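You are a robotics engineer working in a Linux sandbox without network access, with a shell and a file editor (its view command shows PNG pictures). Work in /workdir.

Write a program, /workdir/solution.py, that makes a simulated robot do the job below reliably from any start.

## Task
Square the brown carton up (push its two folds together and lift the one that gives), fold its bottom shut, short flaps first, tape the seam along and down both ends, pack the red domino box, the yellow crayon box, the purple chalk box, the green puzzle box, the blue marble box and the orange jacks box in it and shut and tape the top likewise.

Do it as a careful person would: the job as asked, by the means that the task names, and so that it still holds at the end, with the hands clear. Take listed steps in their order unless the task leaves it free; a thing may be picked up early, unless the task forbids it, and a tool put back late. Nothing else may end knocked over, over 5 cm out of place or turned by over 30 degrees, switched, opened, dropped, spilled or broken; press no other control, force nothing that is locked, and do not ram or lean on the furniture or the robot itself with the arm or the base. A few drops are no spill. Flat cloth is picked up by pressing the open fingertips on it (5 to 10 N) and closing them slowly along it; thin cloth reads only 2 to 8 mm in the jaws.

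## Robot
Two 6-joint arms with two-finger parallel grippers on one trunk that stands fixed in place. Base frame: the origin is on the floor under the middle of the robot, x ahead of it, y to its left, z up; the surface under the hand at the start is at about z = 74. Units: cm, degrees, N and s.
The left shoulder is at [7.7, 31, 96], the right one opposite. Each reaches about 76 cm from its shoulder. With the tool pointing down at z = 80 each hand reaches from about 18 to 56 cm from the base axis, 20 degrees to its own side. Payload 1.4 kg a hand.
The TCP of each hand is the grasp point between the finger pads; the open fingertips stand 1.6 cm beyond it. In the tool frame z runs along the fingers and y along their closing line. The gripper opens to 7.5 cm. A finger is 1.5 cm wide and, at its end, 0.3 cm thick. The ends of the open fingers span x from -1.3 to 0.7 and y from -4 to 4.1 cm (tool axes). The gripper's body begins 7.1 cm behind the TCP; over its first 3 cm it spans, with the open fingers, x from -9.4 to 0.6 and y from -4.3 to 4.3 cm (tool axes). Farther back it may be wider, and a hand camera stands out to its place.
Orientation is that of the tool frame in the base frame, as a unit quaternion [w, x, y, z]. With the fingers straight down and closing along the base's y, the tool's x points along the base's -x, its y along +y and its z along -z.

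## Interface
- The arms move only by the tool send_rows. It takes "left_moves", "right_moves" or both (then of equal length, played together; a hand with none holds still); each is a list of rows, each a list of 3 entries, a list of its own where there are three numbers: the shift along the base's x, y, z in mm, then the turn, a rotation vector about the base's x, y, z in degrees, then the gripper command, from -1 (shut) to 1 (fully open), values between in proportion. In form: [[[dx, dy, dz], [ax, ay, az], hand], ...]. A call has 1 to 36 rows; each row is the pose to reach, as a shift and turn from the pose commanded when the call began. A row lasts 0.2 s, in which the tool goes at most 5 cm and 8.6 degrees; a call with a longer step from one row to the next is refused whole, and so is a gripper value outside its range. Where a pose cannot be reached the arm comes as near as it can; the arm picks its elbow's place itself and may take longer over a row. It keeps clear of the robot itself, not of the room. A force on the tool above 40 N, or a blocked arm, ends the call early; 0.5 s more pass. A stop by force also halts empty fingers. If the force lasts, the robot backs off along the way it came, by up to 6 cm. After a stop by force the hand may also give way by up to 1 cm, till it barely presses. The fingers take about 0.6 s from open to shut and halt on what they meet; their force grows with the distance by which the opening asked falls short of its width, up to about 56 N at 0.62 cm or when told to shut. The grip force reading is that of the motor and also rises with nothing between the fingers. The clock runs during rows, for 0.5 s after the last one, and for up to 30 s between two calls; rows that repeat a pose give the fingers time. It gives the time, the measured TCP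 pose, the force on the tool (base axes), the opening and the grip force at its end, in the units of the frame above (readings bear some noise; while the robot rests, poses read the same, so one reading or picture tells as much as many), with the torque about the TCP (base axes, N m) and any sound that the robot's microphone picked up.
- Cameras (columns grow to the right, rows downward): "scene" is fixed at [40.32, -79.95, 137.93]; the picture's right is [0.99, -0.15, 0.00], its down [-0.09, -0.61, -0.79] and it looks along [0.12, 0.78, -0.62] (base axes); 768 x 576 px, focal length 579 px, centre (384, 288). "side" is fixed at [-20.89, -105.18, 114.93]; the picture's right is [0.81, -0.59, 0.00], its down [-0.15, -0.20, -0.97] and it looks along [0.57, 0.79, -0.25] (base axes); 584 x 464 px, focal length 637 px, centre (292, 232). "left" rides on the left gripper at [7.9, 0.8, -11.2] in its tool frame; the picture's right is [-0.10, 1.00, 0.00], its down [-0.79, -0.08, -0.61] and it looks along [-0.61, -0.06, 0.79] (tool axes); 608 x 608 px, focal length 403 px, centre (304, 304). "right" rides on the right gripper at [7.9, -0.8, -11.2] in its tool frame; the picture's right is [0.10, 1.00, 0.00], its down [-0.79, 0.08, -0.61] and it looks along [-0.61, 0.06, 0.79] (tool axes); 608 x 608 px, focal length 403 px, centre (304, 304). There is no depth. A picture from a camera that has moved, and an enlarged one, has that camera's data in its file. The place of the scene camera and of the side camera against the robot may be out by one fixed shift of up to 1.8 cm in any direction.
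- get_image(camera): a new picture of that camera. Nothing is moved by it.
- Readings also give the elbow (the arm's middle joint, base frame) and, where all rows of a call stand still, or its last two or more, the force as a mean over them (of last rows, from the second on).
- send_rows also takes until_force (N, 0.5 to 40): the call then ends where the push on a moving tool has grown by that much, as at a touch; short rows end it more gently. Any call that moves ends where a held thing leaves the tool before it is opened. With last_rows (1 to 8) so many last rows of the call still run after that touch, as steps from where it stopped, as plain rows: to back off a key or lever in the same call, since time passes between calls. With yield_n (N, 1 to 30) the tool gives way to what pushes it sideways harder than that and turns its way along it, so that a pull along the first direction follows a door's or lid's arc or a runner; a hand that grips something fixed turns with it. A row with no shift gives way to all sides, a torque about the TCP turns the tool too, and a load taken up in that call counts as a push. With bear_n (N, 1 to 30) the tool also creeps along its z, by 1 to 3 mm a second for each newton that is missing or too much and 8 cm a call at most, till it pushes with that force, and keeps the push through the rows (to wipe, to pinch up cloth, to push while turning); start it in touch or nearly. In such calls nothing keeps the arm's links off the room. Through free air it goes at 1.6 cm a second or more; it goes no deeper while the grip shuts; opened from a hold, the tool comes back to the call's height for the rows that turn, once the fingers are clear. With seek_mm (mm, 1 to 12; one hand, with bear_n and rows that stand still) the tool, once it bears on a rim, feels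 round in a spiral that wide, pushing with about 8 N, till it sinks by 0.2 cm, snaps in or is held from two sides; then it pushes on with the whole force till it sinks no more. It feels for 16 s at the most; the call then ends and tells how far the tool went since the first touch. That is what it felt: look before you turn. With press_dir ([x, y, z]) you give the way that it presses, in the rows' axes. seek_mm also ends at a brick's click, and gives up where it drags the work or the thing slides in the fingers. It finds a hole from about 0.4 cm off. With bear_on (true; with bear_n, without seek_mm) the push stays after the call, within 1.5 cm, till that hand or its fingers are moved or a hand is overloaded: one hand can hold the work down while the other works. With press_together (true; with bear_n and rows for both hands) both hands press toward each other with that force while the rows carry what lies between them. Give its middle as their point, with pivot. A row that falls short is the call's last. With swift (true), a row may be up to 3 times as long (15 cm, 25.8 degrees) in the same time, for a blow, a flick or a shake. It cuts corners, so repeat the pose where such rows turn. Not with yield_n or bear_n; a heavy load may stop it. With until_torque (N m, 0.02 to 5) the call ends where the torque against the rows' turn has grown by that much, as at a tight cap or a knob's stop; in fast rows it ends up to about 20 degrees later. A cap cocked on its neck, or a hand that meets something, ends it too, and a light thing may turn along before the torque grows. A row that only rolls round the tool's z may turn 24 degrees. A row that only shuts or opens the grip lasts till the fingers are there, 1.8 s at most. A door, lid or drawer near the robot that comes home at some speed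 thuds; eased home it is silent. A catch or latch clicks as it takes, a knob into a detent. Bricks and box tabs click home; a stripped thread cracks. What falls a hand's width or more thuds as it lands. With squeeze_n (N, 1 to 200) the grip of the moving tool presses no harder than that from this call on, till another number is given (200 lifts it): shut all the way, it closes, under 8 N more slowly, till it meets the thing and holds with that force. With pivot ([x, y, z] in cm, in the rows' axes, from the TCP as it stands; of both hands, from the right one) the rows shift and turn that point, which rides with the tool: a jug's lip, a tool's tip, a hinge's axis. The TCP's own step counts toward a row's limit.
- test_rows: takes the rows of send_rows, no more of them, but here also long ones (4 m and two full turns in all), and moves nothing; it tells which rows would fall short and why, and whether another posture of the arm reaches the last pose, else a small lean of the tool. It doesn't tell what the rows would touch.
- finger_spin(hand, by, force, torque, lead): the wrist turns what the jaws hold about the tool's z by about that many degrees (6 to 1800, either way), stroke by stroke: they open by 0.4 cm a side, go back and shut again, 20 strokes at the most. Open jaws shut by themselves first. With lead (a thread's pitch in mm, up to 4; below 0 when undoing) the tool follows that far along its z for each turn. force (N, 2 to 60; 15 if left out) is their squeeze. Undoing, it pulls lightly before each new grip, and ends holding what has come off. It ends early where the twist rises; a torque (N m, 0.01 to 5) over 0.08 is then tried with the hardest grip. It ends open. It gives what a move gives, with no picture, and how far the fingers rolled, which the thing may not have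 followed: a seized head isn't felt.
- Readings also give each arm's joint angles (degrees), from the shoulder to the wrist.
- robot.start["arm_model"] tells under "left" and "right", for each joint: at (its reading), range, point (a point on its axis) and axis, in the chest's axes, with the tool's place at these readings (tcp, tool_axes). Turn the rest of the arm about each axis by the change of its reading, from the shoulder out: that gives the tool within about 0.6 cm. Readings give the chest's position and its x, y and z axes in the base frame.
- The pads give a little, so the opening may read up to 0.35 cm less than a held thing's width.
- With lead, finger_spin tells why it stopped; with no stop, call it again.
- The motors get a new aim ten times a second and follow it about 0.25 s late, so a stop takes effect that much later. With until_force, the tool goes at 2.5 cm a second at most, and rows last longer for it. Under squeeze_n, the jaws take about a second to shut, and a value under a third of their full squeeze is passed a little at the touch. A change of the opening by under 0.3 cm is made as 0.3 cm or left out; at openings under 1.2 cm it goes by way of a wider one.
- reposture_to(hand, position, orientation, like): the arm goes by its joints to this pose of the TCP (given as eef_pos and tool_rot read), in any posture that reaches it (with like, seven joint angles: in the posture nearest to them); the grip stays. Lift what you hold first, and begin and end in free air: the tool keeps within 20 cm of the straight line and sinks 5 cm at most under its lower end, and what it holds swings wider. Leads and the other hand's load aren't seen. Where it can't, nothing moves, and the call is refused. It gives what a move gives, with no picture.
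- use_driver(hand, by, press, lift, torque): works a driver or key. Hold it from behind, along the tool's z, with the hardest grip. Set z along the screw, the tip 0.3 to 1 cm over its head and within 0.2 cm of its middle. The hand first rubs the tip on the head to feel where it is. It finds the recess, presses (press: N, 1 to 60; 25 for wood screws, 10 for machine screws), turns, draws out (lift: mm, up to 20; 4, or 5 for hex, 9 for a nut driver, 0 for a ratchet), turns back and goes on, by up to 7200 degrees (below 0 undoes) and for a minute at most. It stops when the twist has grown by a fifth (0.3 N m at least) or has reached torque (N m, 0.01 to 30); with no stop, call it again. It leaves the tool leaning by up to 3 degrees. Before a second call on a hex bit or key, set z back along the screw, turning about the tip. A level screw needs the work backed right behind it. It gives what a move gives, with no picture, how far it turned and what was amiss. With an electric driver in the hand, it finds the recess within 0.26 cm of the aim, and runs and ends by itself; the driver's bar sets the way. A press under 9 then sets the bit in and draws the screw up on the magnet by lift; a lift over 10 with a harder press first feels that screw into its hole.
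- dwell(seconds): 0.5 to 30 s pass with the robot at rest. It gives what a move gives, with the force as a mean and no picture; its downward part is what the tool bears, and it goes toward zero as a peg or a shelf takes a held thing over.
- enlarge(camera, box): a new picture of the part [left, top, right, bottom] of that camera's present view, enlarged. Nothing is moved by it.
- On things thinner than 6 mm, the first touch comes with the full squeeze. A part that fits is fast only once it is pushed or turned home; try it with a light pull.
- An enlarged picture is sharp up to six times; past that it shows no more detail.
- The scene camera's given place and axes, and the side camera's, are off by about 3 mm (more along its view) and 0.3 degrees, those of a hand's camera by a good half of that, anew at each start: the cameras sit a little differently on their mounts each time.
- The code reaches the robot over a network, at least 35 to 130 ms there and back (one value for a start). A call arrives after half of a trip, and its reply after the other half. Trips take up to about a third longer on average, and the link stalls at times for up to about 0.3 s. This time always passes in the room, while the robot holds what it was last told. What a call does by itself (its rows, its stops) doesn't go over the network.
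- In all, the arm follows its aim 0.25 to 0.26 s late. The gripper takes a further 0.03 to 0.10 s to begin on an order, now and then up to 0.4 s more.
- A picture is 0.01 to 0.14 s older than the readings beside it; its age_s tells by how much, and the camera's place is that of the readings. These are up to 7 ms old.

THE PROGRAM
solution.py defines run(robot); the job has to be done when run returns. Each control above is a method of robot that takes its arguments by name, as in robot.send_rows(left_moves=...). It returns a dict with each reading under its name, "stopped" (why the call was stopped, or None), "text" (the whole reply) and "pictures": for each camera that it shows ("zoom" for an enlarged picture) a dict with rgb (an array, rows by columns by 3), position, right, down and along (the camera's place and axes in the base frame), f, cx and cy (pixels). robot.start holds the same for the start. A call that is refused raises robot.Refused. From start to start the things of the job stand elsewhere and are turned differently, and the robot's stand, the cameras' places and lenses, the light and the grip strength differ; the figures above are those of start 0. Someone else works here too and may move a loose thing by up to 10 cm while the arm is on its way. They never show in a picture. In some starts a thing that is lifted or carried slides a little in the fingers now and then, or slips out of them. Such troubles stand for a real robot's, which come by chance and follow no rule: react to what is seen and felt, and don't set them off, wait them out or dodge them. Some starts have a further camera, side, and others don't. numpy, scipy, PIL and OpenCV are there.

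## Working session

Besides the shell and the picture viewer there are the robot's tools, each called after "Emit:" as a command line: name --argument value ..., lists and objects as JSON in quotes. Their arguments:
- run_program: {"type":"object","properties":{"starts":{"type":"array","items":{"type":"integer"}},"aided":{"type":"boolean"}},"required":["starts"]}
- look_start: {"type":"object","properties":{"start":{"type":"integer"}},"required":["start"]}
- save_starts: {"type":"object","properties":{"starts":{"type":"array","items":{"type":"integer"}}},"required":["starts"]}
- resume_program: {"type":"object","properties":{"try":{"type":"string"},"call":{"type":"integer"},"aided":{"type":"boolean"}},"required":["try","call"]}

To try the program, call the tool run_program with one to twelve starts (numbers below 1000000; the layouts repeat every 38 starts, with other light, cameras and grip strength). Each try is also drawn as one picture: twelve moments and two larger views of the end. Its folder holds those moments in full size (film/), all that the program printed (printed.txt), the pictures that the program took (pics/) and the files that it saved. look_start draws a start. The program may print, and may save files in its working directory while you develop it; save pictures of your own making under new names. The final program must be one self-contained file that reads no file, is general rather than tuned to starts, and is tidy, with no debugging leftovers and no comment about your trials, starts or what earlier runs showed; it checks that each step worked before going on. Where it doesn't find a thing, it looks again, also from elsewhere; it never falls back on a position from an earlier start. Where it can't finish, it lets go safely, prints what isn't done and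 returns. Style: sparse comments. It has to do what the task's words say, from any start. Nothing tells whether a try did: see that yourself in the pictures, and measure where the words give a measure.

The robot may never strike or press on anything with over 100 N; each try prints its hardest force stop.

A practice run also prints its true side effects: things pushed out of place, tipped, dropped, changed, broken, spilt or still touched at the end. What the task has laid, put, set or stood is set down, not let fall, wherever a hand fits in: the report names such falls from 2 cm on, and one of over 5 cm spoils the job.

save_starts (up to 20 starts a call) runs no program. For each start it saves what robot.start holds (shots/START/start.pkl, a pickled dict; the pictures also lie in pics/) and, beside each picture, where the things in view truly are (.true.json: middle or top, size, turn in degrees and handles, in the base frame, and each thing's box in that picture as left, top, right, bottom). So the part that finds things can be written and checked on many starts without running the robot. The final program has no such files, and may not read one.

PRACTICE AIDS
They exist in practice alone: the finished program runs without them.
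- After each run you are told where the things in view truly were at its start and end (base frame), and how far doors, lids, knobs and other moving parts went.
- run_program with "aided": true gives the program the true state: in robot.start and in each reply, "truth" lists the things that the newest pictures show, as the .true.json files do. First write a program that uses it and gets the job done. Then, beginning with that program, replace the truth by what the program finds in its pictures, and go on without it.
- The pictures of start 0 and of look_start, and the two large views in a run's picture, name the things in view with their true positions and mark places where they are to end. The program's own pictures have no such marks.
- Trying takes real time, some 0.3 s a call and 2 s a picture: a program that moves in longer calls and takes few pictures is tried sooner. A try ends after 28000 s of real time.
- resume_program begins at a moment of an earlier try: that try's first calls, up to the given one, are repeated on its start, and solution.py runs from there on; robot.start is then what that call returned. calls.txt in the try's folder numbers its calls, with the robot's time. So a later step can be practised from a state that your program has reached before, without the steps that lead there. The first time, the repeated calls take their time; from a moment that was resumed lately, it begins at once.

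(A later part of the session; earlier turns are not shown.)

```bash
cd /workdir && sed -n 1,420p src2/i_job.py
```

```text
# ---------------------------------------------------------------- the job

LYING, UPRIGHT = carton(-180, 90, SHUT, OPEN), carton(90, 90, SHUT, OPEN)
SHEARED = [carton(-90, wall) for wall in (55, 72, 108, 125)]
LYING_PLACE = vec(48.6, -18.5)
# the angles at which the near, the short and the far upper flaps may be left standing
FLAP_STATES = [(0, 0, 0), (0, 30, 0), (0, 65, 0), (0, 75, 12), (0, 80, 28), (0, 85, 42), (0, 88, 53), (25, 88, 53),
               (42, 88, 42), (53, 88, 53), (90, 90, 90)]
# where in the carton each toy's inner lower edge is set down
SLOTS = {"red": (-5, 1.5, 0.7), "yellow": (-5, -2.1, 1.4), "purple": (5, -2.1, 1.4), "green": (5, 1.5, 0.7),
         "blue": (0, -1.7, 3.4), "orange": (0, 1.5, 4.3)}


def over_carton(T, pts):
    return (np.abs(apply(inv(T), pts)[..., :2]) < (LONG, WIDE)).all(-1)


class Job(Gunner):
    """The steps of the job."""

    inside, effort, flap_states = dict.fromkeys(TOYS, 0.0), 7, FLAP_STATES[:1]

    def make_room(self):
        """Chooses the place to work at, and clears it and the carton's way there."""
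        edge = next((x for x in range(10, 44) if self.table.inset([(x, -8, TABLE), (x, -20, TABLE)]) > 0), None)
        expect(edge, "there is no place on the table that both hands can work at")
        self.spot = vec(np.clip(edge + 11, 43, 49), -13)
        self.landing, self.berth = self.spot + (0, 0.8 * (self.spot[0] - 43)), vec(max(self.spot[0], 47), -24)
        start, end = self.where("carton"), placed(*self.berth, -90)
        self.zones = [block((-20 - 1.5 * t, 20 + 2.5 * t), (-13.5, 13.5), (-1, 9), None, blend(start, end, t))
                      for t in np.linspace(0, 1, 5)]
        self.zones.append(block((-17, 20), (-14.5, 16), (-1, 9), None, placed(*self.spot, -90)))
        if self.in_the_way(*self.things["gun"]):
            self.stage_gun()
        for name in sorted(TOYS, key=lambda n: self.where(n)[0, 3]):
            if self.in_the_way(*self.things[name]):
                self.move_toy(name, lambda: self.waiting_places(name))
        self.zones = self.zones[-2:]

    def waiting_places(self, name):
        places = self.free_places(name, np.arange(24, 66, 3), np.arange(-4, 42, 3), (-60, -20, 20, 90), self.zones)
        base = self.bot.arm["left"].base
        places.sort(key=lambda p: max(45, np.linalg.norm(p[1][:3, 3] - base)) / 8 - min(p[0], 4.5) + abs(p[1][1, 0]))
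        return [T for room, T in places[:60] if room > 1]

    def see_sleeve(self):
        """Finds the carton on its long wall, and the angle of its end walls."""
        def attempt(angle, T, level, reach):
            """T is the middle of the lower (level -1) or of the upper wall (1), as seen from above."""
            return locate(views, carton(0, angle), T @ pose(-level * WIDE * cosd(angle) * X), reach, 2 * reach)

        shape, T = self.things["carton"]
        guess = T @ pose(-WIDE * cosd(shape.wall) * X)
        self.bot.stand_back(apply(guess, carton(0).corners[::3]))
        views = [self.bot.view("scene", guess[:3, 3] + 6 * Z, 30)]
        seen = max((attempt(a, guess @ pose(x * X), -1, 3) for a in (2, 25, 50, 70, 80, 90) for x in (0, -4.5)),
                   key=lambda s: s.merit)
        for step in (8, 4, 2, 1):
            wall = seen.shape.wall
            others = [attempt(a, seen.T @ pose(level * WIDE * cosd(wall) * X), level, 0.5)
                      for a in (wall - step, wall + step) for level in (-1, 1) if a > 1]
            seen = max([seen] + others, key=lambda s: s.merit)
        self.things["carton"] = seen.shape, seen.T
        if not seen.sure:
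            self.see_carton([carton(0, a) for a in (2, 25, 50, 70, 90, 110)], reach=4, free=HANDS)
        return self.things["carton"][0].wall

    def square(self):
        for least in (89, 89, 87, 85, 85):
            wall = self.see_sleeve()
            if wall >= least:
                return
            if wall < 8:
                self.things["carton"] = FLAT, self.where("carton")
                self.lay_out(self.berth)
            if wall < 65:
                self.raise_fold()
            else:
                self.bend_over()
        raise Failure("the carton does not stay square")

    def bend_over(self):
        """Presses on top of a sleeve that has sprung back, and takes it well past square."""
        bot, (shape, T) = self.bot, self.things["carton"]
        C = T @ pose(-WIDE * cosd(shape.wall) * X)

        def on_top(angle):
            p = apply(C, (LONG - 2.5 + 2 * WIDE * cosd(angle), 0, 2 * WIDE * sind(angle) + 2 * BOARD))
            return reaching(p, aim(leaning(C[:3, 0], 15), -C[:3, 1]))

        bot.shut("right")
        self.approach(right=shifted(on_top(shape.wall), 3 * Z))
        bot.settle("right", tries=1)
        bot.move(right=on_top(shape.wall), push={"right": -5 * Z}, step=0.8)
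        bot.move(right=[on_top(a) for a in np.linspace(shape.wall, 138, 8)[1:]], push={"right": -10 * Z}, step=0.8)
        bot.robot.dwell(seconds=6)
        bot.move(right=[on_top(a) for a in (125, 110, 95)], push={"right": -2 * Z}, step=1.2)
        bot.move(right=shifted(on_top(95), 4 * Z), push={"right": 0 * Z}, step=1)
        self.things["carton"] = carton(0), C

    def raise_fold(self):
        """Holds the left fold, and lifts the right one up and over, far enough for the creases to take."""
        bot, (shape, T) = self.bot, self.things["carton"]
        C = T @ pose((-WIDE * cosd(shape.wall), 0, 0))
        u, v = C[:3, 0], C[:3, 1]
        flat, stay, low, slack, floor = shape.wall < 8, 0.0, 0.0, 0.0, 0.0

        def finger(x, z, lean):
            return reaching(apply(C, (x, 0, z)), aim(leaning(u, lean), -v))

        def holding(out=0.0, up=0.0):
            return finger(stay - 11 - out, low + up, 42)

        def fold_at(angle, lean=28):
            deep = np.interp(angle, (2, 30), (0, 1))
            T = finger(LONG + 2 * WIDE * cosd(angle) + 0.5 * deep + slack, floor + 2 * WIDE * sind(angle), lean)
            return shifted(T, T[:3, 2] * (0.3 + 1.2 * deep))

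        def squeeze(force):
            return {"left": force * u - 3 * Z, "right": -force * u}

        beside = finger(28.5, 1.2, 28) if flat else shifted(fold_at(shape.wall), 2 * u)
        bot.shut(*HANDS)
        self.approach(left=holding(1.5, 6), right=shifted(beside, 4.5 * Z))
        bot.move(left=holding(1.5, 1.2), right=beside, step=1.5)
        bot.settle(*HANDS)
        if flat:
            bot.move(left=holding(1.5), right=finger(28.5, 0, 28), push=each(-3 * Z), rows=3)
            floor, low = bot.miss("right")[2], bot.miss("left")[2]
            bot.move(right=finger(28.5, floor + 0.3, 28), push={"right": 0 * Z}, rows=2)
            bot.settle("right", within=0.15)
            bot.move(left=holding(), right=finger(26, floor + 0.3, 28), push=squeeze(4), rows=4)
            bot.press(**squeeze(9))
            stay, slack = bot.miss("left") @ u, bot.miss("right") @ u
            expect(abs(slack - stay) < 3, "the fingers have missed the carton's folds")
            bot.move(left=holding(), right=finger(26 + slack, floor + 2.8, 28), step=0.7)
            bot.press(**squeeze(18), rows=6)
            bot.press_together(28, rows=self.effort)
        else:
            bot.move(left=holding(1.5), push={"left": -3 * Z}, rows=3)
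            bot.move(left=holding(), right=fold_at(shape.wall), rows=4)
        for angle, force in ((20, 17), (30, 14), (45, 8), (60, 4), (75, 2), (88, 2)):
            if angle > shape.wall:
                bot.move(right=fold_at(angle), push=squeeze(force if flat else min(force, 9)), step=1.0)
                if flat and angle == 45 and (bot.miss("right") - bot.miss("left")) @ u > 0.8:
                    self.effort = 11
                    bot.move(right=fold_at(4), step=1.0)
                    raise Failure("the folds do not give")
                expect(np.linalg.norm(bot.miss("right")) < 4, "the fold does not rise")
        bot.move(right=fold_at(97, 45), push={"right": -2 * u - 2 * Z}, step=1)
        bot.press(right=-1.5 * u - 9 * Z)
        bot.move(left=[holding(2, 1), holding(7, 5), holding(16, 10)], push={"left": 0 * Z})
        for angle, lean, force in ((110, 40, 8), (122, 30, 6), (142, 20, 6)):
            bot.move(right=fold_at(angle, lean), push={"right": -u - force * Z}, step=1.0)
        bot.robot.dwell(seconds=6)
        bot.move(right=[fold_at(a, 25) for a in (125, 110, 95)], push={"right": -2 * Z}, step=1.5)
        bot.move(right=[shifted(fold_at(80, 25), d) for d in (2 * u + Z, 5 * (u + Z))], push={"right": 0 * Z})
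        self.things["carton"] = carton(0), shifted(C, -3 * u)

    def tumble(self):
        """Clamps the end walls near their near edges and lifts, so that the carton rolls over onto its far wall."""
        bot, (before, T) = self.bot, self.things["carton"]
        out, low = 4.5, 1.1
        start = T @ pose((0, -out, before.middle - low))
        end = placed(*LYING_PLACE, -90) @ pose((0, -low, LYING.middle + out))
        top = TABLE + np.hypot(LYING.middle + out, before.middle - low) + 0.5
        frames = [blend(start, end, t) for t in (0.1, 0.3, 0.55, 0.8, 1, 1, 1)]
        rises = 0.35, 0.7, 0.95, 1, 0.7, 0.3, -0.05
        frames = [shifted(F, rise * (top - F[2, 3]) * Z) for F, rise in zip(frames, rises)]

        def hands(F, off, up=0.0):
            v, poses = F[:3, 1], {}
            for hand in HANDS:
                u = bot.arm[hand].side * F[:3, 0]
                R = aim(leaning(u, 45), -v * cosd(15) + (Z + u) * sind(15) * sind(45))
                poses[hand] = reaching(F[:3, 3] - u * (LONG + 0.3 + off) + up * Z, R, vec(0.7, 0, 1.6))
            return poses

        def squeeze(F):
            return {"left": 7.5 * F[:3, 0], "right": -7.5 * F[:3, 0]}

        def spread(F):
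            return (bot.miss("right") - bot.miss("left")) @ F[:3, 0] / 2

        bot.shut(*HANDS)
        self.approach(**hands(start, 4, 2))
        bot.move(**hands(start, 1.2))
        bot.settle(*HANDS)
        bot.move(**hands(start, 0), push=squeeze(start), rows=6)
        off, stray = spread(start), each(0 * Z)
        expect(abs(off) < 1.5, "the fingers have missed the carton's end walls")
        for F in frames:
            bot.move(**{h: shifted(U, -stray[h]) for h, U in hands(F, off).items()}, push=squeeze(F), step=0.7)
            if spread(F) < -1.25:
                break
            stray = {h: np.clip(0.5 * (stray[h] + bot.miss(h) * (1, 0, 1)), -1.5, 1.5) for h in HANDS}
        bot.move(**hands(F, 1.5), push=each(0 * Z), rows=6)
        bot.move(**hands(F, 4.5, 2))
        self.see_carton([LYING, before], placed(*LYING_PLACE, -90), 4, 12, HANDS)
        expect(self.things["carton"][0] is LYING, "the carton has not turned over")

    def set_on_end(self, after):
        """Pinches the upper long flap of the lying carton, and rolls the carton onto its far end."""
        if self.things["carton"][0].roll:
            self.slide(LYING_PLACE, within=(1.4, 5))
        place = self.landing
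        bot, arm, (before, T) = self.bot, self.bot.arm["left"], self.things["carton"]
        far, near = before.corners[:, 1].max(), before.corners[:, 1].min()
        pivots = T @ pose(far * Y), placed(*place, -90) @ pose(-(WIDE + BOARD) * Y)
        frames = [shifted(blend(*pivots, t * t), min(1.5, 9 * t, 9 - 9 * t) * Z)
                  @ pose(R=rot(X, -90 * t)) @ pose(-far * Y) for t in np.linspace(0, 1, 10)]

        def pinch(x, lean, deep):
            R = aim(Y * cosd(lean) + X * sind(lean), Y * sind(lean) - X * cosd(lean))
            return reaching((x, near + deep, 2 * WIDE + 1.5 * BOARD), R, vec(-0.3, 0, 1.2))

        def before_edge(G):
            raised = G @ pose(R=rot(X, 14 * np.sign(G[2, 1])))
            return shifted(raised, (near - 2.4 - G[1, 3]) * Y - X)

        def merit(G):
            room, q = before.clearance(apply(G, outline(3.0))).min(), arm.ik(T @ before_edge(G))[0]
            margins = [arm.margin(T @ G) + 8, arm.margin(frames[-1] @ G) - 4, 4 * arm.from_trunk(q),
                       4 * arm.from_trunk(arm.ik(T @ G)[0])]
            return min(*margins, 6, 30 * room - 9) + G[1, 3] - near - abs(G[0, 3]) / 2

        G = max((pinch(*p) for p in product((1, 0, -2, -4), (45, 52, 60, 68), (2.6, 3.2, 4))), key=merit)
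        clear = before_edge(G)
        bot.jaws(left=4.5, rows=2)
        self.approach(left=T @ clear)
        bot.settle("left")
        bot.move(left=T @ G, step=1.2)
        bot.settle("left", tries=1)
        bot.jaws(left=0, squeeze=30, rows=6)
        held = 0.1 < bot.width("left") < 1.2
        if held:
            bot.move(left=[F @ G for F in frames[1:]] + [shifted(frames[-1] @ G, -0.2 * Z)], step=1.2, turn=4)
        bot.jaws(left=3.5)
        bot.move(left=frames[-1] @ shifted(G, clear[:3, 3] - G[:3, 3] - 2.5 * X) if held else T @ clear, step=1.5)
        self.see_carton([after, before], placed(*place, -90), 3, 8, HANDS)
        expect(self.things["carton"][0] is after, "the carton has not come to stand")

    def stand(self):
        shape = self.things["carton"][0]
        if shape.roll == 0:
            if abs(shape.wall - 90) > 8:
                self.square()
            self.set_on_end(carton(-90))

    def see_shear(self):
        """Finds the sleeve on its end, and the angle of its end walls."""
        views = self.see_carton([carton(-90), *SHEARED], reach=3, turn=12, free=HANDS)
        for step in (4, 2):
            shape, T = self.things["carton"]
            found = [locate(views, carton(-90, shape.wall + k * step), T, 0.5, 4) for k in range(-3, 4)]
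            weights = np.exp([25 * s.merit for s in found])
            wall = round(np.average([s.shape.wall for s in found], weights=weights))
            T = min(found, key=lambda s: abs(s.shape.wall - wall)).T
            self.things["carton"] = carton(-90, wall), T if T[1, 0] < 0 else slid(T, (0, 0, 180))
        return self.things["carton"]

    def true_up(self):
        """Sets the sleeve on its end square and in its place, if its flaps are all still up."""
        shape = self.things["carton"][0]
        if shape.roll > 0 or max(shape.flaps) > 30:
            return
        for slack in (1, 1, 1.2, 1.4, 1.6):
            shape, T = self.see_shear()
            errors = np.linalg.norm(T[:2, 3] - self.landing), abs(yaw_of(T) + 90), abs(shape.wall - 90)
            if (np.array(errors) < slack * vec(3.5, 8, 2.9)).all():
                self.things["carton"] = carton(-90), T
                return
            self.carry_sleeve(placed(*self.landing, yaw_of(T) - np.clip(yaw_of(T) + 90, -40, 40)))
        raise Failure("the carton does not stay square")

    def carry_sleeve(self, goal):
        """Pinches both short flaps, takes the sleeve to the goal and bends it square."""
        bot, (shape, T) = self.bot, self.things["carton"]
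        beyond = np.interp(shape.wall, (66, 88, 92, 114), (105, 95, 85, 75))
        lifted = [(blend(T, goal, t), np.interp(t, (0, 1), (shape.wall, 90)), 0.8) for t in (0, 0.5, 1)]
        stations = [(T, shape.wall, 0), *lifted, (goal, beyond, 0.8), (goal, 90, 0.8), (goal, 90, -0.3)]

        def path(hand, lean, along):
            poses = []
            for F, wall, up in stations:
                d = F[:3, :3] @ vec(cosd(wall), sind(wall), 0)
                p = apply(F, (-bot.arm[hand].side * (LONG + BOARD / 2), 0, 2 * shape.middle - 2.8 + up)) + along * d
                poses.append(reaching(p, aim(leaning(d, lean), -d), vec(-0.3, 0, 1.2)))
            return [backed(poses[0], 0.8), *poses, backed(poses[-1], 0.8)]

        paths = {h: max((path(h, *p) for p in product((30, 40, 20, 50, 10), (0, -2))),
                        key=lambda poses: min(8, bot.arm[h].margin(*poses))) for h in HANDS}
        bot.jaws(left=7, right=7, rows=2)
        self.approach(**{h: p[0] for h, p in paths.items()})
        bot.settle(*HANDS)
        bot.move(**{h: p[1] for h, p in paths.items()}, step=1.2)
        bot.jaws(left=0, right=0, squeeze=40, rows=7)
        held = all(0.1 < bot.width(h) < 1.2 for h in HANDS)
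        if held:
            bot.move(**{h: p[2:-1] for h, p in paths.items()}, step=1, turn=3, rows=3)
            self.things["carton"] = carton(-90), goal
        bot.jaws(left=4, right=4)
        bot.move(**{h: p[-1 if held else 0] for h, p in paths.items()}, step=1.5)

    def upper(self, near, short, far):
        """The standing carton's shape, with these angles of the flaps that are up."""
        if self.things["carton"][0].roll < 0:
            shape = carton(-90, 90, (near, short, far, short), OPEN)
        else:
            shape = carton(90, 90, SHUT, (far, short, near, short))
        shape.flaps = near, short, far
        return shape

    def standing(self, states):
        """The shapes that the standing carton may have, with its upper flaps in one of these states."""
        loose = self.things["carton"][0].roll < 0 and (0, 0, 0) in states
        return [self.upper(*state) for state in states] + SHEARED * loose

    def hinges(self):
        shape, T = self.things["carton"]
        return shifted(T, (shape.middle + HINGE - 0.1) * Z)

    def spread_long_flaps(self, most):
        """Bends both long flaps outward, so that the short ones can pass between them."""
        bot, B = self.bot, self.hinges()
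        u, v, limp = B[:3, 0], B[:3, 1], self.things["carton"][0].limp

        def inside(hand, angle, up=0.0):
            s, along = bot.arm[hand].side, 0.5 if limp and angle >= 0 else -1.5
            p = apply(B, (along * s, -s * (WIDE - 0.8 + 6 * sind(angle)), 5.7 * cosd(angle) + up))
            return reaching(p, aim(leaning(s * u, 40), -s * u))

        bot.shut(*HANDS)
        self.approach(**both(inside, -20, 5))
        bot.settle(*HANDS, tries=2)
        bot.move(**both(inside, -20), step=1.5)
        force = 2.0
        for angle in np.linspace(0, most, 4):
            bot.move(**both(inside, angle), push={"left": -force * v, "right": force * v}, step=0.8, rows=3)
            force = np.clip(force + 0.8 + 0.75 * (bot.miss("left") - bot.miss("right")) @ v, 1, 9)
        bot.move(**both(inside, -10), push=each(0 * Z), step=1)
        bot.move(**both(inside, -10, 5))
        self.see_carton(free=HANDS)

    def fold_short_flaps(self, most):
        for spread in (0, 16, 26):
            if spread:
                self.true_up()
                self.spread_long_flaps(spread)
            before = self.where("carton")
            if self.push_short_flaps(most):
                self.see_carton([self.upper(0, 65, 0)], reach=3)
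                # where only one flap gives, the carton is pushed aside
                shift, turn = gap(before, self.where("carton"))
                return expect(shift < 2.5 and turn < 11, "a short flap is still up")
            self.see_carton(self.standing([(0, 0, 0), (0, 25, 0)]), reach=4, turn=10, free=HANDS)
        raise Failure("the short flaps do not fold")

    def push_short_flaps(self, most):
        """Pushes them in against each other; tells whether they went."""
        bot, B = self.bot, self.hinges()
        u = B[:3, 0]

        def inward(hand, angle):
            return bot.arm[hand].side * u * cosd(angle) - Z * sind(angle)

        def on_flap(hand, angle, off=0.5, radius=5.8):
            s = bot.arm[hand].side
            p = apply(B, (-s * LONG, 0, -BOARD)) + radius * inward(hand, angle - 90) - off * inward(hand, angle)
            return reaching(p, aim(leaning(s * u, np.interp(angle, (0, 45, 90, 135), (56, 40, 32, 22))), -s * u))

        bot.jaws(left=5, right=5, rows=2)
        self.approach(**both(on_flap, 0, 4))
        bot.settle(*HANDS)
        bot.move(**both(on_flap, 0))
        force = 2.0
        for angle in [*range(12, most, 16), most]:
            bot.move(**both(on_flap, angle), push={h: force * inward(h, angle) for h in HANDS}, step=1)
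            lags = [-bot.miss(h) @ inward(h, angle) for h in HANDS]
            if np.mean(lags) > 1.6 or max(np.linalg.norm(bot.miss(h)) for h in HANDS) > 2.8:
                break
            force = np.clip(force + 1.5 * np.mean(lags) + 0.3, 1, 8)
        back = [a for a in (90, 60) if a < angle] or [angle]
        bot.move(**{h: [on_flap(h, a) for a in back] for h in HANDS}, push=each(0 * Z), step=1.5)
        bot.move(**(both(on_flap, 30, 2, 9) if angle > 70 else both(on_flap, 0, 3, 7)))
        return angle > 100

    def fold_far_flap(self, ajar):
        """Both hands pinch it at its root and turn it in; the right hand ends pressing it down."""
        bot, B = self.bot, self.hinges()
        u, v = B[:3, 0], B[:3, 1]

        def pinch(hand, angle, radius, x=5.8, lean=32, beyond=0.0, back=0.0, off=0.0, tilt=None):
            s = bot.arm[hand].side
            R = rot(u, angle if tilt is None else tilt) @ aim(leaning(s * u, lean), -s * u)
            p = apply(B, (-s * x, WIDE + beyond, 0)) + rot(u, angle) @ (radius * Z + off * v)
            return reaching(p - back * R[:, 2], R)

        def end_grip(angle, back=0.0):
            return pinch("left", angle, 5.5, x=8.2, lean=74, back=back)

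        def pin(angle, off):
            return pinch("right", angle, 5.0, x=1.5, lean=45, off=off, tilt=5)

        def seen_anew(*shapes, **options):
            self.see_carton(shapes, **options)
            return self.hinges(), *self.hinges()[:3, :2].T

        def turn_in(first):
            """One hand pinches first; the other keeps its short flap down until the far one covers it."""
            second, down = OTHER[first], each(1.5)
            bot.move(**both(pinch, 15, 10.5, beyond=2.2))
            bot.settle(*HANDS)
            bot.move(**both(pinch, 15, 5, beyond=1), step=1.2)
            for opening in (6, 5, 3.5, 1.5):
                bot.move(**both(pinch, 15, 0.6), opening={first: opening, second: max(opening, 3.5)},
                         push={h: -down[h] * Z for h in HANDS}, step=1, rows=4)
                down = {h: np.clip(down[h] + 3 * bot.miss(h)[2], 0, 9) for h in HANDS}
```

```bash
cd /workdir && sed -n '421,$p' src2/i_job.py
```

```text
            for hand, angles in ((first, (22, 29, 36)), (second, (43, 51))):
                bot.jaws(**{hand: 0}, squeeze=25, rows=5)
                expect(0.1 < bot.width(hand) < 1.7, "the fingers have missed the far flap")
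                for angle in angles:
                    bot.move(**both(pinch, angle, 0.6), push={h: -down[h] * Z for h in HANDS}, turn=3)
                    down = {h: np.clip(down[h] + 2.5 * bot.miss(h)[2], 2, 9) for h in HANDS}
                    # a short flap that has sprung up stops the far one, which then prises the jaws open
                    if bot.miss(first)[2] > 1.9 or 25 < angle < 40 and bot.width(first) > 0.55:
                        bot.move(**both(pinch, 15, 0.6), push=each(0 * Z), turn=3)
                        bot.jaws(left=6, right=6)
                        bot.move(**both(pinch, 15, 5, beyond=1), step=1.2)
                        return False
            return True

        if ajar < 20:
            bot.jaws(left=6, right=6)
            first = "left" if self.things["carton"][0].roll > 0 else "right"
            if not turn_in(first):
                B, u, v = seen_anew(reach=2, turn=8)
                expect(turn_in(OTHER[first]), "the far flap jams on the short ones")
            bot.move(left=bot.goal("left"), opening={"left": 2}, push={"left": 0 * Z, "right": -5 * Z}, rows=3)
            bot.move(left=[pinch("left", 51, 4, x=7.5, lean=45), end_grip(51)], step=1.2, turn=5)
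        else:
            bot.jaws(left=3.5)
            self.approach(left=end_grip(ajar, 6), right=shifted(pin(73, 4), 5 * Z))
            bot.settle("left")
            bot.move(left=end_grip(ajar), step=1.2)
        bot.settle("left", tries=1)
        bot.jaws(left=0, squeeze=25, rows=5)
        expect(0.1 < bot.width("left") < 1.2, "the fingers have missed the far flap's end")
        bot.press(left=-6 * Z, right=0 * Z)
        if ajar < 20:
            bot.jaws(right=2)
            bot.move(right=pinch("right", 51, 0.8, back=10), step=1.5)
        bot.move(left=end_grip(74), push={"left": -7 * Z}, turn=2.5)
        bot.jaws(right=0)
        B, u, v = seen_anew(self.upper(0, 90, 74), reach=3.5, turn=10)
        bot.move(right=[shifted(bot.goal("right"), 3 * Z), pin(73, 4)])
        bot.settle("right")
        bot.move(right=pin(73, 0.3), step=1)
        bot.press(right=-13 * Z - 1.0 * v + 1.5 * u, left=0 * Z)
        bot.move(left=shifted(end_grip(74), 1.1 * Z), opening={"left": 3}, rows=5)
        bot.move(left=shifted(end_grip(74, 5), 1.1 * Z), step=1.2)
        bot.move(right=pin(90, 0.3), push={"right": -17 * Z}, step=0.5)
        bot.move(left=shifted(end_grip(74, 5), 9 * Z))
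        self.see_carton([self.upper(0, 90, 90)], reach=2.5)
        expect(self.pressing("right", 2.7, 2.5), "the far flap is not down")

    def pressing(self, hand, across, within):
        """Whether the fingertip lies on the shut flaps, this far beyond the seam."""
        _, y, z = apply(inv(self.hinges()), self.bot.tip(hand))
        return abs(y - across) < within and abs(z - 0.6) < 1.3

    def fold_near_flap(self):
        """The left hand pushes it over, and ends pressing on both long flaps."""
        bot, B = self.bot, self.hinges()
        u, v, arm = B[:3, 0], B[:3, 1], bot.arm["left"]
        pinned, drift, more = bot.miss("right") @ v, 0.0, 0.0

        def on_flap(angle, off=0.0):
            R = rot(u, np.interp(angle, (0, 90), (20, 0))) @ aim(leaning(u, 40), -u)
            arm.tip = vec(0.5, -1.8 * np.sign(R[:, 1] @ v), 1.6)
            return reaching(apply(B, (-3, drift - WIDE, 0)) + rot(u, -angle) @ (5.9 * Z - (0.4 + off) * v), R, arm.tip)

        bot.jaws(left=3.6)
        bot.travel("left", shifted(on_flap(0, 1.5), 5 * Z))
        bot.settle("left")
        bot.move(left=on_flap(0, 1.5), step=1.5)
        for angle, force in ((0, 1), (10, 3.5), (20, 5.5), (32, 6.5), (45, 7.5), (60, 8.5), (75, 9.5), (90, 11)):
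            way = rot(u, -angle) @ v
            pushes = {"left": (force + more) * way, "right": 0.5 * v - 19 * Z}
            bot.move(left=on_flap(angle), push=pushes, step=1, rows=3)
            drift = np.clip(bot.miss("right") @ v - pinned, -0.7, 2.5)
            more = np.clip(more - 1.5 * (bot.tip("left") - apply(on_flap(angle), arm.tip)) @ way, -1, 5)
        arm.tip = FINGERTIP
        bot.press(left=-22 * Z, right=-3 * Z)
        bot.move(right=shifted(bot.goal("right"), 5 * Z + 3 * u), push={"right": 0 * Z}, step=1)
        self.see_carton([self.upper(90, 90, 90)], reach=2, free=["right"])
        expect(self.pressing("left", 0, 2), "the long flaps are not down")

    def hold_down(self):
        """The left hand presses on the seam near its left end."""
        bot, B = self.bot, self.hinges()
        T = reaching(apply(B, (-8.3, 0, 0.4)), aim(leaning(B[:3, 0], 40), -B[:3, 0]), vec(0.5, 0, 1.6))
        if bot.idle(["left"]):
            bot.jaws(left=6.5, rows=2)
            self.approach(left=shifted(T, 7 * Z))
            bot.settle("left")
            bot.move(left=shifted(T, 2.2 * Z), push={"left": -4 * Z}, step=1)
        elif gap(bot.goal("left"), T)[0] > 2.5:
            bot.move(left=shifted(bot.goal("left"), 2 * Z), push={"left": 0 * Z}, step=0.6)
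            bot.move(left=shifted(T, 2.2 * Z))
        else:
            return
        bot.move(left=T, push={"left": -18 * Z}, opening={"left": 3.6}, step=0.6)

    def tape_reaches(self, length):
        """Whether tape is to be seen down the right end wall, and this far along the seam."""
        for bearing in (-15, 20):
            B = self.hinges()
            close = self.glance("right", apply(B, (6, 0, -2)), 30, rot(Z, bearing) @ B[:3, 0], 45)
            views = self.see_carton([self.upper(90, 90, 90)], reach=2, views=[close] if close else [])
            down, along = self.tape_seen(self.hinges(), views)
            if down > 4 and along > length:
                return True
        return False

    def tape_half(self, length):
        """Tapes the right end, so that the tape then reaches this far along the seam."""
        for force in (5, 6, 7):
            if not self.held:
                self.pick_gun()
            if self.bot.idle(["left"]):
                self.hold_down()
                if length < 15:
                    self.see_carton(self.standing([(90, 90, 90), (40, 90, 90), (90, 90, 40)]), reach=2)
                    expect(min(self.things["carton"][0].flaps) == 90, "the long flaps are not down")
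            self.strip(self.hinges(), force, self.hold_down)
            self.rest_gun()
            if length > 15:
                self.let_up()
            if self.tape_reaches(length):
                return self.let_up()
        raise Failure("the tape does not stick")

    def let_up(self):
        if not self.bot.idle(["left"]):
            self.bot.move(left=shifted(self.bot.goal("left"), 4 * Z), push={"left": 0 * Z}, step=1)
            self.see_carton(free=HANDS)

    def fold_and_tape(self):
        """Folds the upper flaps down from where they stand, and lays the first strip."""
        near, short, far = self.things["carton"][0].flaps
        self.stage_gun()
        if self.things["carton"][0].limp:
            self.true_up()
            self.slide(self.landing, within=(6, 13))
        else:
            self.slide(self.spot, within=(2, 6) if far < 20 else (4, 8))
        if near < 40:
            if short < 45:
                self.flap_states = FLAP_STATES[:3]
                self.fold_short_flaps(120)
            self.flap_states = FLAP_STATES[2:8]
            self.fold_far_flap(far)
            self.flap_states = FLAP_STATES[5:10]
            self.fold_near_flap()
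        self.flap_states = FLAP_STATES[6:]
        self.tape_half(12)

    def tape_on(self):
        self.stage_gun()
        self.slide(self.spot, within=(3, 7))
        self.tape_half(20.5)

    def turn_over(self):
        if self.things["carton"][0].roll == -90:
            self.slide(self.spot, within=(4, 8))
            self.tumble()
        if self.things["carton"][0] is LYING:
            self.flap_states = FLAP_STATES[:1]
            self.set_on_end(UPRIGHT)

    def way_in(self, name):
        """The toy's poses from over the carton down to its place, where it stands on its inner edge."""
        x, side = SLOTS[name][0], np.sign(SLOTS[name][1])
        last = pose(SLOTS[name], rot(X, 21 * side)) @ pose(side * TOYS[name][1] / 2 * Y)
        poses = [pose((0.4 * x, 0, 19.5)), pose((0.85 * x, 0, 9)),
                 pose(last[:3, 3] * (0.93, 0.55, 1) + 4 * Z, rot(X, 13 * side)), last]
        return [self.where("carton") @ P @ pose(R=rot(Z, 180 * (x < 0))) for P in poses]

    def stow(self, name):
        """Lowers the toy that the right hand holds into the carton, and takes the hand out."""
        bot, arm = self.bot, self.bot.arm["right"]
        self.approach(right=self.way_in(name)[0] @ arm.grip)
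        way = [T @ arm.grip for T in self.way_in(name)]
        stops = (0.25, 0.6, 1), (1,), (0.4, 0.75)
        bot.creep("right", [blend(a, b, t) for a, b, ts in zip(way, way[1:], stops) for t in ts])
        bot.move(right=way[3], step=0.5, turn=2)
        expect(abs(bot.width("right") - TOYS[name][1]) < 0.6, f"the {name} box has left the hand")
        arm.weight = 0.0
        bot.press(right=-2 * Z, rows=3)
        bot.press(right=0 * Z, rows=1)
        bot.jaws(right=TOYS[name][1] + 0.9)
        del self.held["right"]
        arm.carry()
        short = max(0.0, bot.miss("right")[2] - 0.7) * Z
        bot.move(right=[shifted(way[3], short - 2.2 * way[3][:3, 2] + 0.5 * Z), shifted(way[2], short)], step=0.9)
        bot.move(right=[shifted(way[1], short), way[0]], opening={"right": 1}, step=1.8)

    def look_inside(self):
        """The toys whose colour the carton shows more of than at the last look."""
        T, before = self.where("carton"), self.inside
        view = self.glance("right", T[:3, 3] + 4 * Z, 29, T[:3, 0], 75)
        self.see_carton(reach=2, views=[view] if view else [])
        if view:
            within = over_carton(self.where("carton"), CELLS)
            self.inside = {name: 0.25 * from_above(view, name, 4)[1][within].sum() for name in TOYS}
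        return [name for name in TOYS if self.inside[name] > before[name] + 3]

    def find_fallen(self, name):
        (shape, T), before = self.things["carton"], self.inside
        near = name in TOYS and shape is UPRIGHT and gap(T, self.where(name))[0] < 22
        if not (near and name in self.look_inside()):
            with suppress(Failure):
                return self.find(name)
            expect(near and self.see_inside(name).fair, f"the {name} is not to be found")
        del self.things[name]
        self.inside = before
        for attempt in range(4):
            if self.fish_out(name, attempt):
                return

    def see_inside(self, name):
        """Finds a toy in the carton, where it may lie askew on others."""
        bot, C, views, found = self.bot, self.where("carton"), [], []
        target = apply(C, 4 * Z)
        bot.shut("right")
        for eye in ((7, 0, 33), (-2, 3, 33), (-2, -3, 33)):
            bot.travel("right", watching(target, apply(C, eye), C[:3, 0]))
            views.append(bot.view("right"))
            self.see_carton(reach=3, turn=8, views=views)
            C = self.where("carton")
            target = next((p + 4 * Z for p in spots(views[-1], name, 5, 4, 4) if over_carton(C, p)), target)
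        for shape, level, yaw in product(toy_sides(name), (0.7, 3.7), (0, 90)):
            T = locate(views, shape, shifted(placed(*target[:2], yaw), level * Z), 3, 45).T
            found += [Sighting(views, shape, turned(T, rot(T[:3, 0], roll), apply(T, shape.size[2] * Z)),
                               (0.8, 0.8, 0.5, 0.3, 0.2), nudged, (2, 2, 1.5, 10, 10, 20)) for roll in (0, -22, 22)]
        return max(found, key=lambda s: s.evidence - 0.45 * s.count)

    def ways_to(self, shape, T):
        """Ways into the carton to a toy, the best first: their merit, the grip, the opening and the hand's poses."""
        C, rim, found = self.where("carton"), UPRIGHT.corners[:, 2].max(), []
        for flip, lean, twist, tilt, spare in product((0, 180), (0, 12, 24, 36), (0, 15, -15, 30, -30),
                                                      (0, 11, -11, 22, -22), (2.8, 1.7)):
            grip, opening = toy_grip(shape.size, flip, lean, 0, 2.0), min(7.5, shape.size[1] + spare)
            goal = T @ pose(Z * 2 * sind(abs(tilt)), rot(Z, twist) @ rot(X, tilt)) @ grip
            middle, top = (C[:3, 3] - goal[:3, 3]) * (1, 1, 0), TABLE + 23 - goal[2, 3]
            way = [shifted(goal, t * middle + up * Z) for t, up in ((0.7, top), (0.2, 7), (0, 3), (0, 0))]
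            pts = np.vstack([apply(inv(C) @ U, outline(opening)) for U in way])
            room = np.maximum(((LONG, WIDE) - np.abs(pts[:, :2])).min(1), pts[:, 2] - rim).min()
            if room > -0.3 and goal[2, 2] < -0.7 and self.bot.arm["right"].margin(*way) > 3:
                cost = (abs(twist) + abs(tilt)) / 40 + lean / 200 - 0.5 * opening
                found.append((min(room, 0.8) - cost, grip, opening, way))
        return sorted(found, key=lambda f: -f[0])

    def fish_out(self, name, attempt):
        """Takes a fallen toy out of the carton again, and lays it on the table. Tells whether it could."""
        bot, seen = self.bot, self.see_inside(name)
        ways = self.ways_to(seen.shape, seen.T)[attempt:attempt + 5]
        options = ((grip, opening, way, T) for _, grip, opening, way in ways
                   for T in self.handy_places(name, seen.shape) if self.ease("right", T @ grip, opening) > 0.3)
        grip, opening, way, place = next(options, [None] * 4)
        if not seen.fair or way is None:
            return False
        bot.jaws(right=opening)
        bot.travel("right", way[0])
        with suppress(Failure):
            bot.creep("right", [*(blend(way[0], way[1], t) for t in (0.5, 0.8)), *way[1:3]])
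            expect(np.linalg.norm(bot.miss("right")) < 1.4, "the hand has met something")
            bot.move(right=way[3], step=0.6)
            if np.linalg.norm(bot.miss("right")) < 1.4:
                bot.jaws(right=0, squeeze=TOY_SQUEEZE, rows=7)
                if abs(bot.width("right") - seen.shape.size[1]) < 0.7:
                    bot.arm["right"].carry(seen.shape, shifted(grip, max(bot.miss("right")[2], 0) * Z), TOY_WEIGHT)
                    self.held["right"] = name, seen.shape, place, opening
                else:
                    bot.jaws(right=opening)
        bot.move(right=[U for U in way[:0:-1] if U[2, 3] > bot.read("right")[2, 3] + 1] + way[:1], step=1.2)
        if "right" in self.held:
            self.put("right", place, opening)
        return name in self.things

    def handy_places(self, name, shape):
        """Free places beside the carton, the best for the right hand first."""
        found = self.free_places(name, np.arange(27, 54, 3), np.arange(-11, 11, 3), (0, 30, 60, 90, -40, 180, 210),
                                 [block((-14, 14), (-11, 11), (-1, 9), None, self.where("carton"))], shape)
        best = placed(38, -3, 30)
        found.sort(key=lambda p: gap(p[1], best)[0] + abs(wrap(yaw_of(p[1]) - yaw_of(best), 180)) / 15 - min(p[0], 6))
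        return [T for room, T in found[:110] if room > 2]

    def pack(self, name):
        size = TOYS[name]
        grip, opening = toy_grip(size, 0, 24 if SLOTS[name][0] else 3, 0, 1.7), size[1] + 2

        def handy(T):
            return max((self.ease("right", slid(T, (0, 0, turn)) @ grip, opening, [name]), turn) for turn in (0, 180))

        def places():
            return (T for T in self.handy_places(name, self.things[name][0]) if handy(T)[0] > 0.8)

        def plan():
            shape, T = self.things[name]
            ease, turn = handy(T)
            if ease < 0.2 or shape.size != size:
                raise Moved(f"the {name} box has moved")
            self.things[name] = shape, slid(T, (0, 0, turn))
            return grip, opening, np.eye(4)

        if name not in self.things:
            return
        self.slide(vec(np.clip(self.spot[0] - 4, 40, 43), -26), within=(2.5, 6))
        for _ in range(5):
            if self.things[name][0].size != size:
                self.draw_near(name)
            elif handy(self.where(name))[0] < 0.6:
                self.move_toy(name, places)
        self.take("right", name, plan, TOY_SQUEEZE, size[1], TOY_WEIGHT)
        self.stow(name)
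        if name not in self.look_inside() and not self.see_inside(name).fair:
            with suppress(Failure):
                self.search(name, toy_sides(name))
            expect(name not in self.things, f"the {name} box is not in the carton")

    def recover(self):
        """Lets go, and sees how the carton has been left."""
        self.let_go()
        if self.table is None:
            return
        shape = self.things["carton"][0]
        if shape.roll == 0:
            shapes = [carton(0, wall) for wall in (2, 25, 50, 70, 90, 110)] + [carton(-90)]
        elif shape is LYING:
            shapes = [LYING, UPRIGHT]
        else:
            shapes = self.standing(self.flap_states) + [LYING] * (shape.roll < 0 and shape.flaps[0] == 90)
        views = self.see_carton(shapes, reach=6, turn=30, free=HANDS)
        shape, T = self.things["carton"]
        if shape.roll % 180 and shape.wall == 90 and len(self.flap_states) > 1:
            views += filter(None, (self.glance(h, T[:3, 3] + shape.middle * Z, 40) for h in HANDS
                                   if all(view.camera != h for view in views)))
            self.see_flaps(views)

    def see_flaps(self, views):
        """Finds the angles at which the upper flaps have been left standing."""
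        def best(states, T):
            return max((Sighting(views, self.upper(*state), T) for state in states), key=lambda s: s.evidence)

        seen = best(self.flap_states, self.where("carton"))
        for i in (1, 2, 0) if seen.shape.flaps[0] < 90 else ():
            old = seen.shape.flaps
            angles = [a for a in range(old[i] - 15, old[i] + 16, 3) if 0 <= a <= 90]
            seen = best([(*old[:i], a, *old[i + 1:]) for a in angles], seen.T)
        self.things["carton"] = seen.shape, seen.T

    def persist(self, step, *args):
        """Does a step; after a mishap, puts things in order and does it again."""
        mishaps = 0.0
        while True:
            try:
                if mishaps:
                    self.recover()
                return step(*args)
            except Exception as trouble:
                mishaps += 0.5 if isinstance(trouble, Moved) else 1
                if mishaps >= 7:
                    raise

    def steps(self):
        def seal(end):
            return [(f"folding the {end} shut", self.fold_and_tape),
                    (f"turning the carton for the {end}'s second strip", lambda: self.slide(self.spot, half_turn=True)),
                    (f"taping the {end}'s second end", self.tape_on)]

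        return [("finding the carton", self.calibrate), ("finding the other things", self.survey),
                ("making room", self.make_room), ("squaring the carton", self.square),
                ("standing it on end", self.stand), *seal("bottom"), ("turning it upright", self.turn_over),
                *[(f"packing the {name} box", lambda name=name: self.pack(name)) for name in TOYS],
                *seal("top"), ("putting the tape gun back", self.return_gun)]

    def leave(self):
        """Lets go of everything, and takes the hands clear."""
        for step in (self.let_go, self.return_gun, lambda: self.bot.stand_back(BENCH)):
            try:
                step()
            except Exception as trouble:
                print("While clearing up:", trouble)


def run(robot):
    job = Job(robot)
    steps = job.steps()
    for i, (what, step) in enumerate(steps):
        try:
            job.persist(step)
        except Exception as trouble:
            print(f"Stopped: {trouble}. Not done: {', '.join(what for what, _ in steps[i:])}.")
            break
    else:
        print("The carton is packed and taped.")
    job.leave()
```

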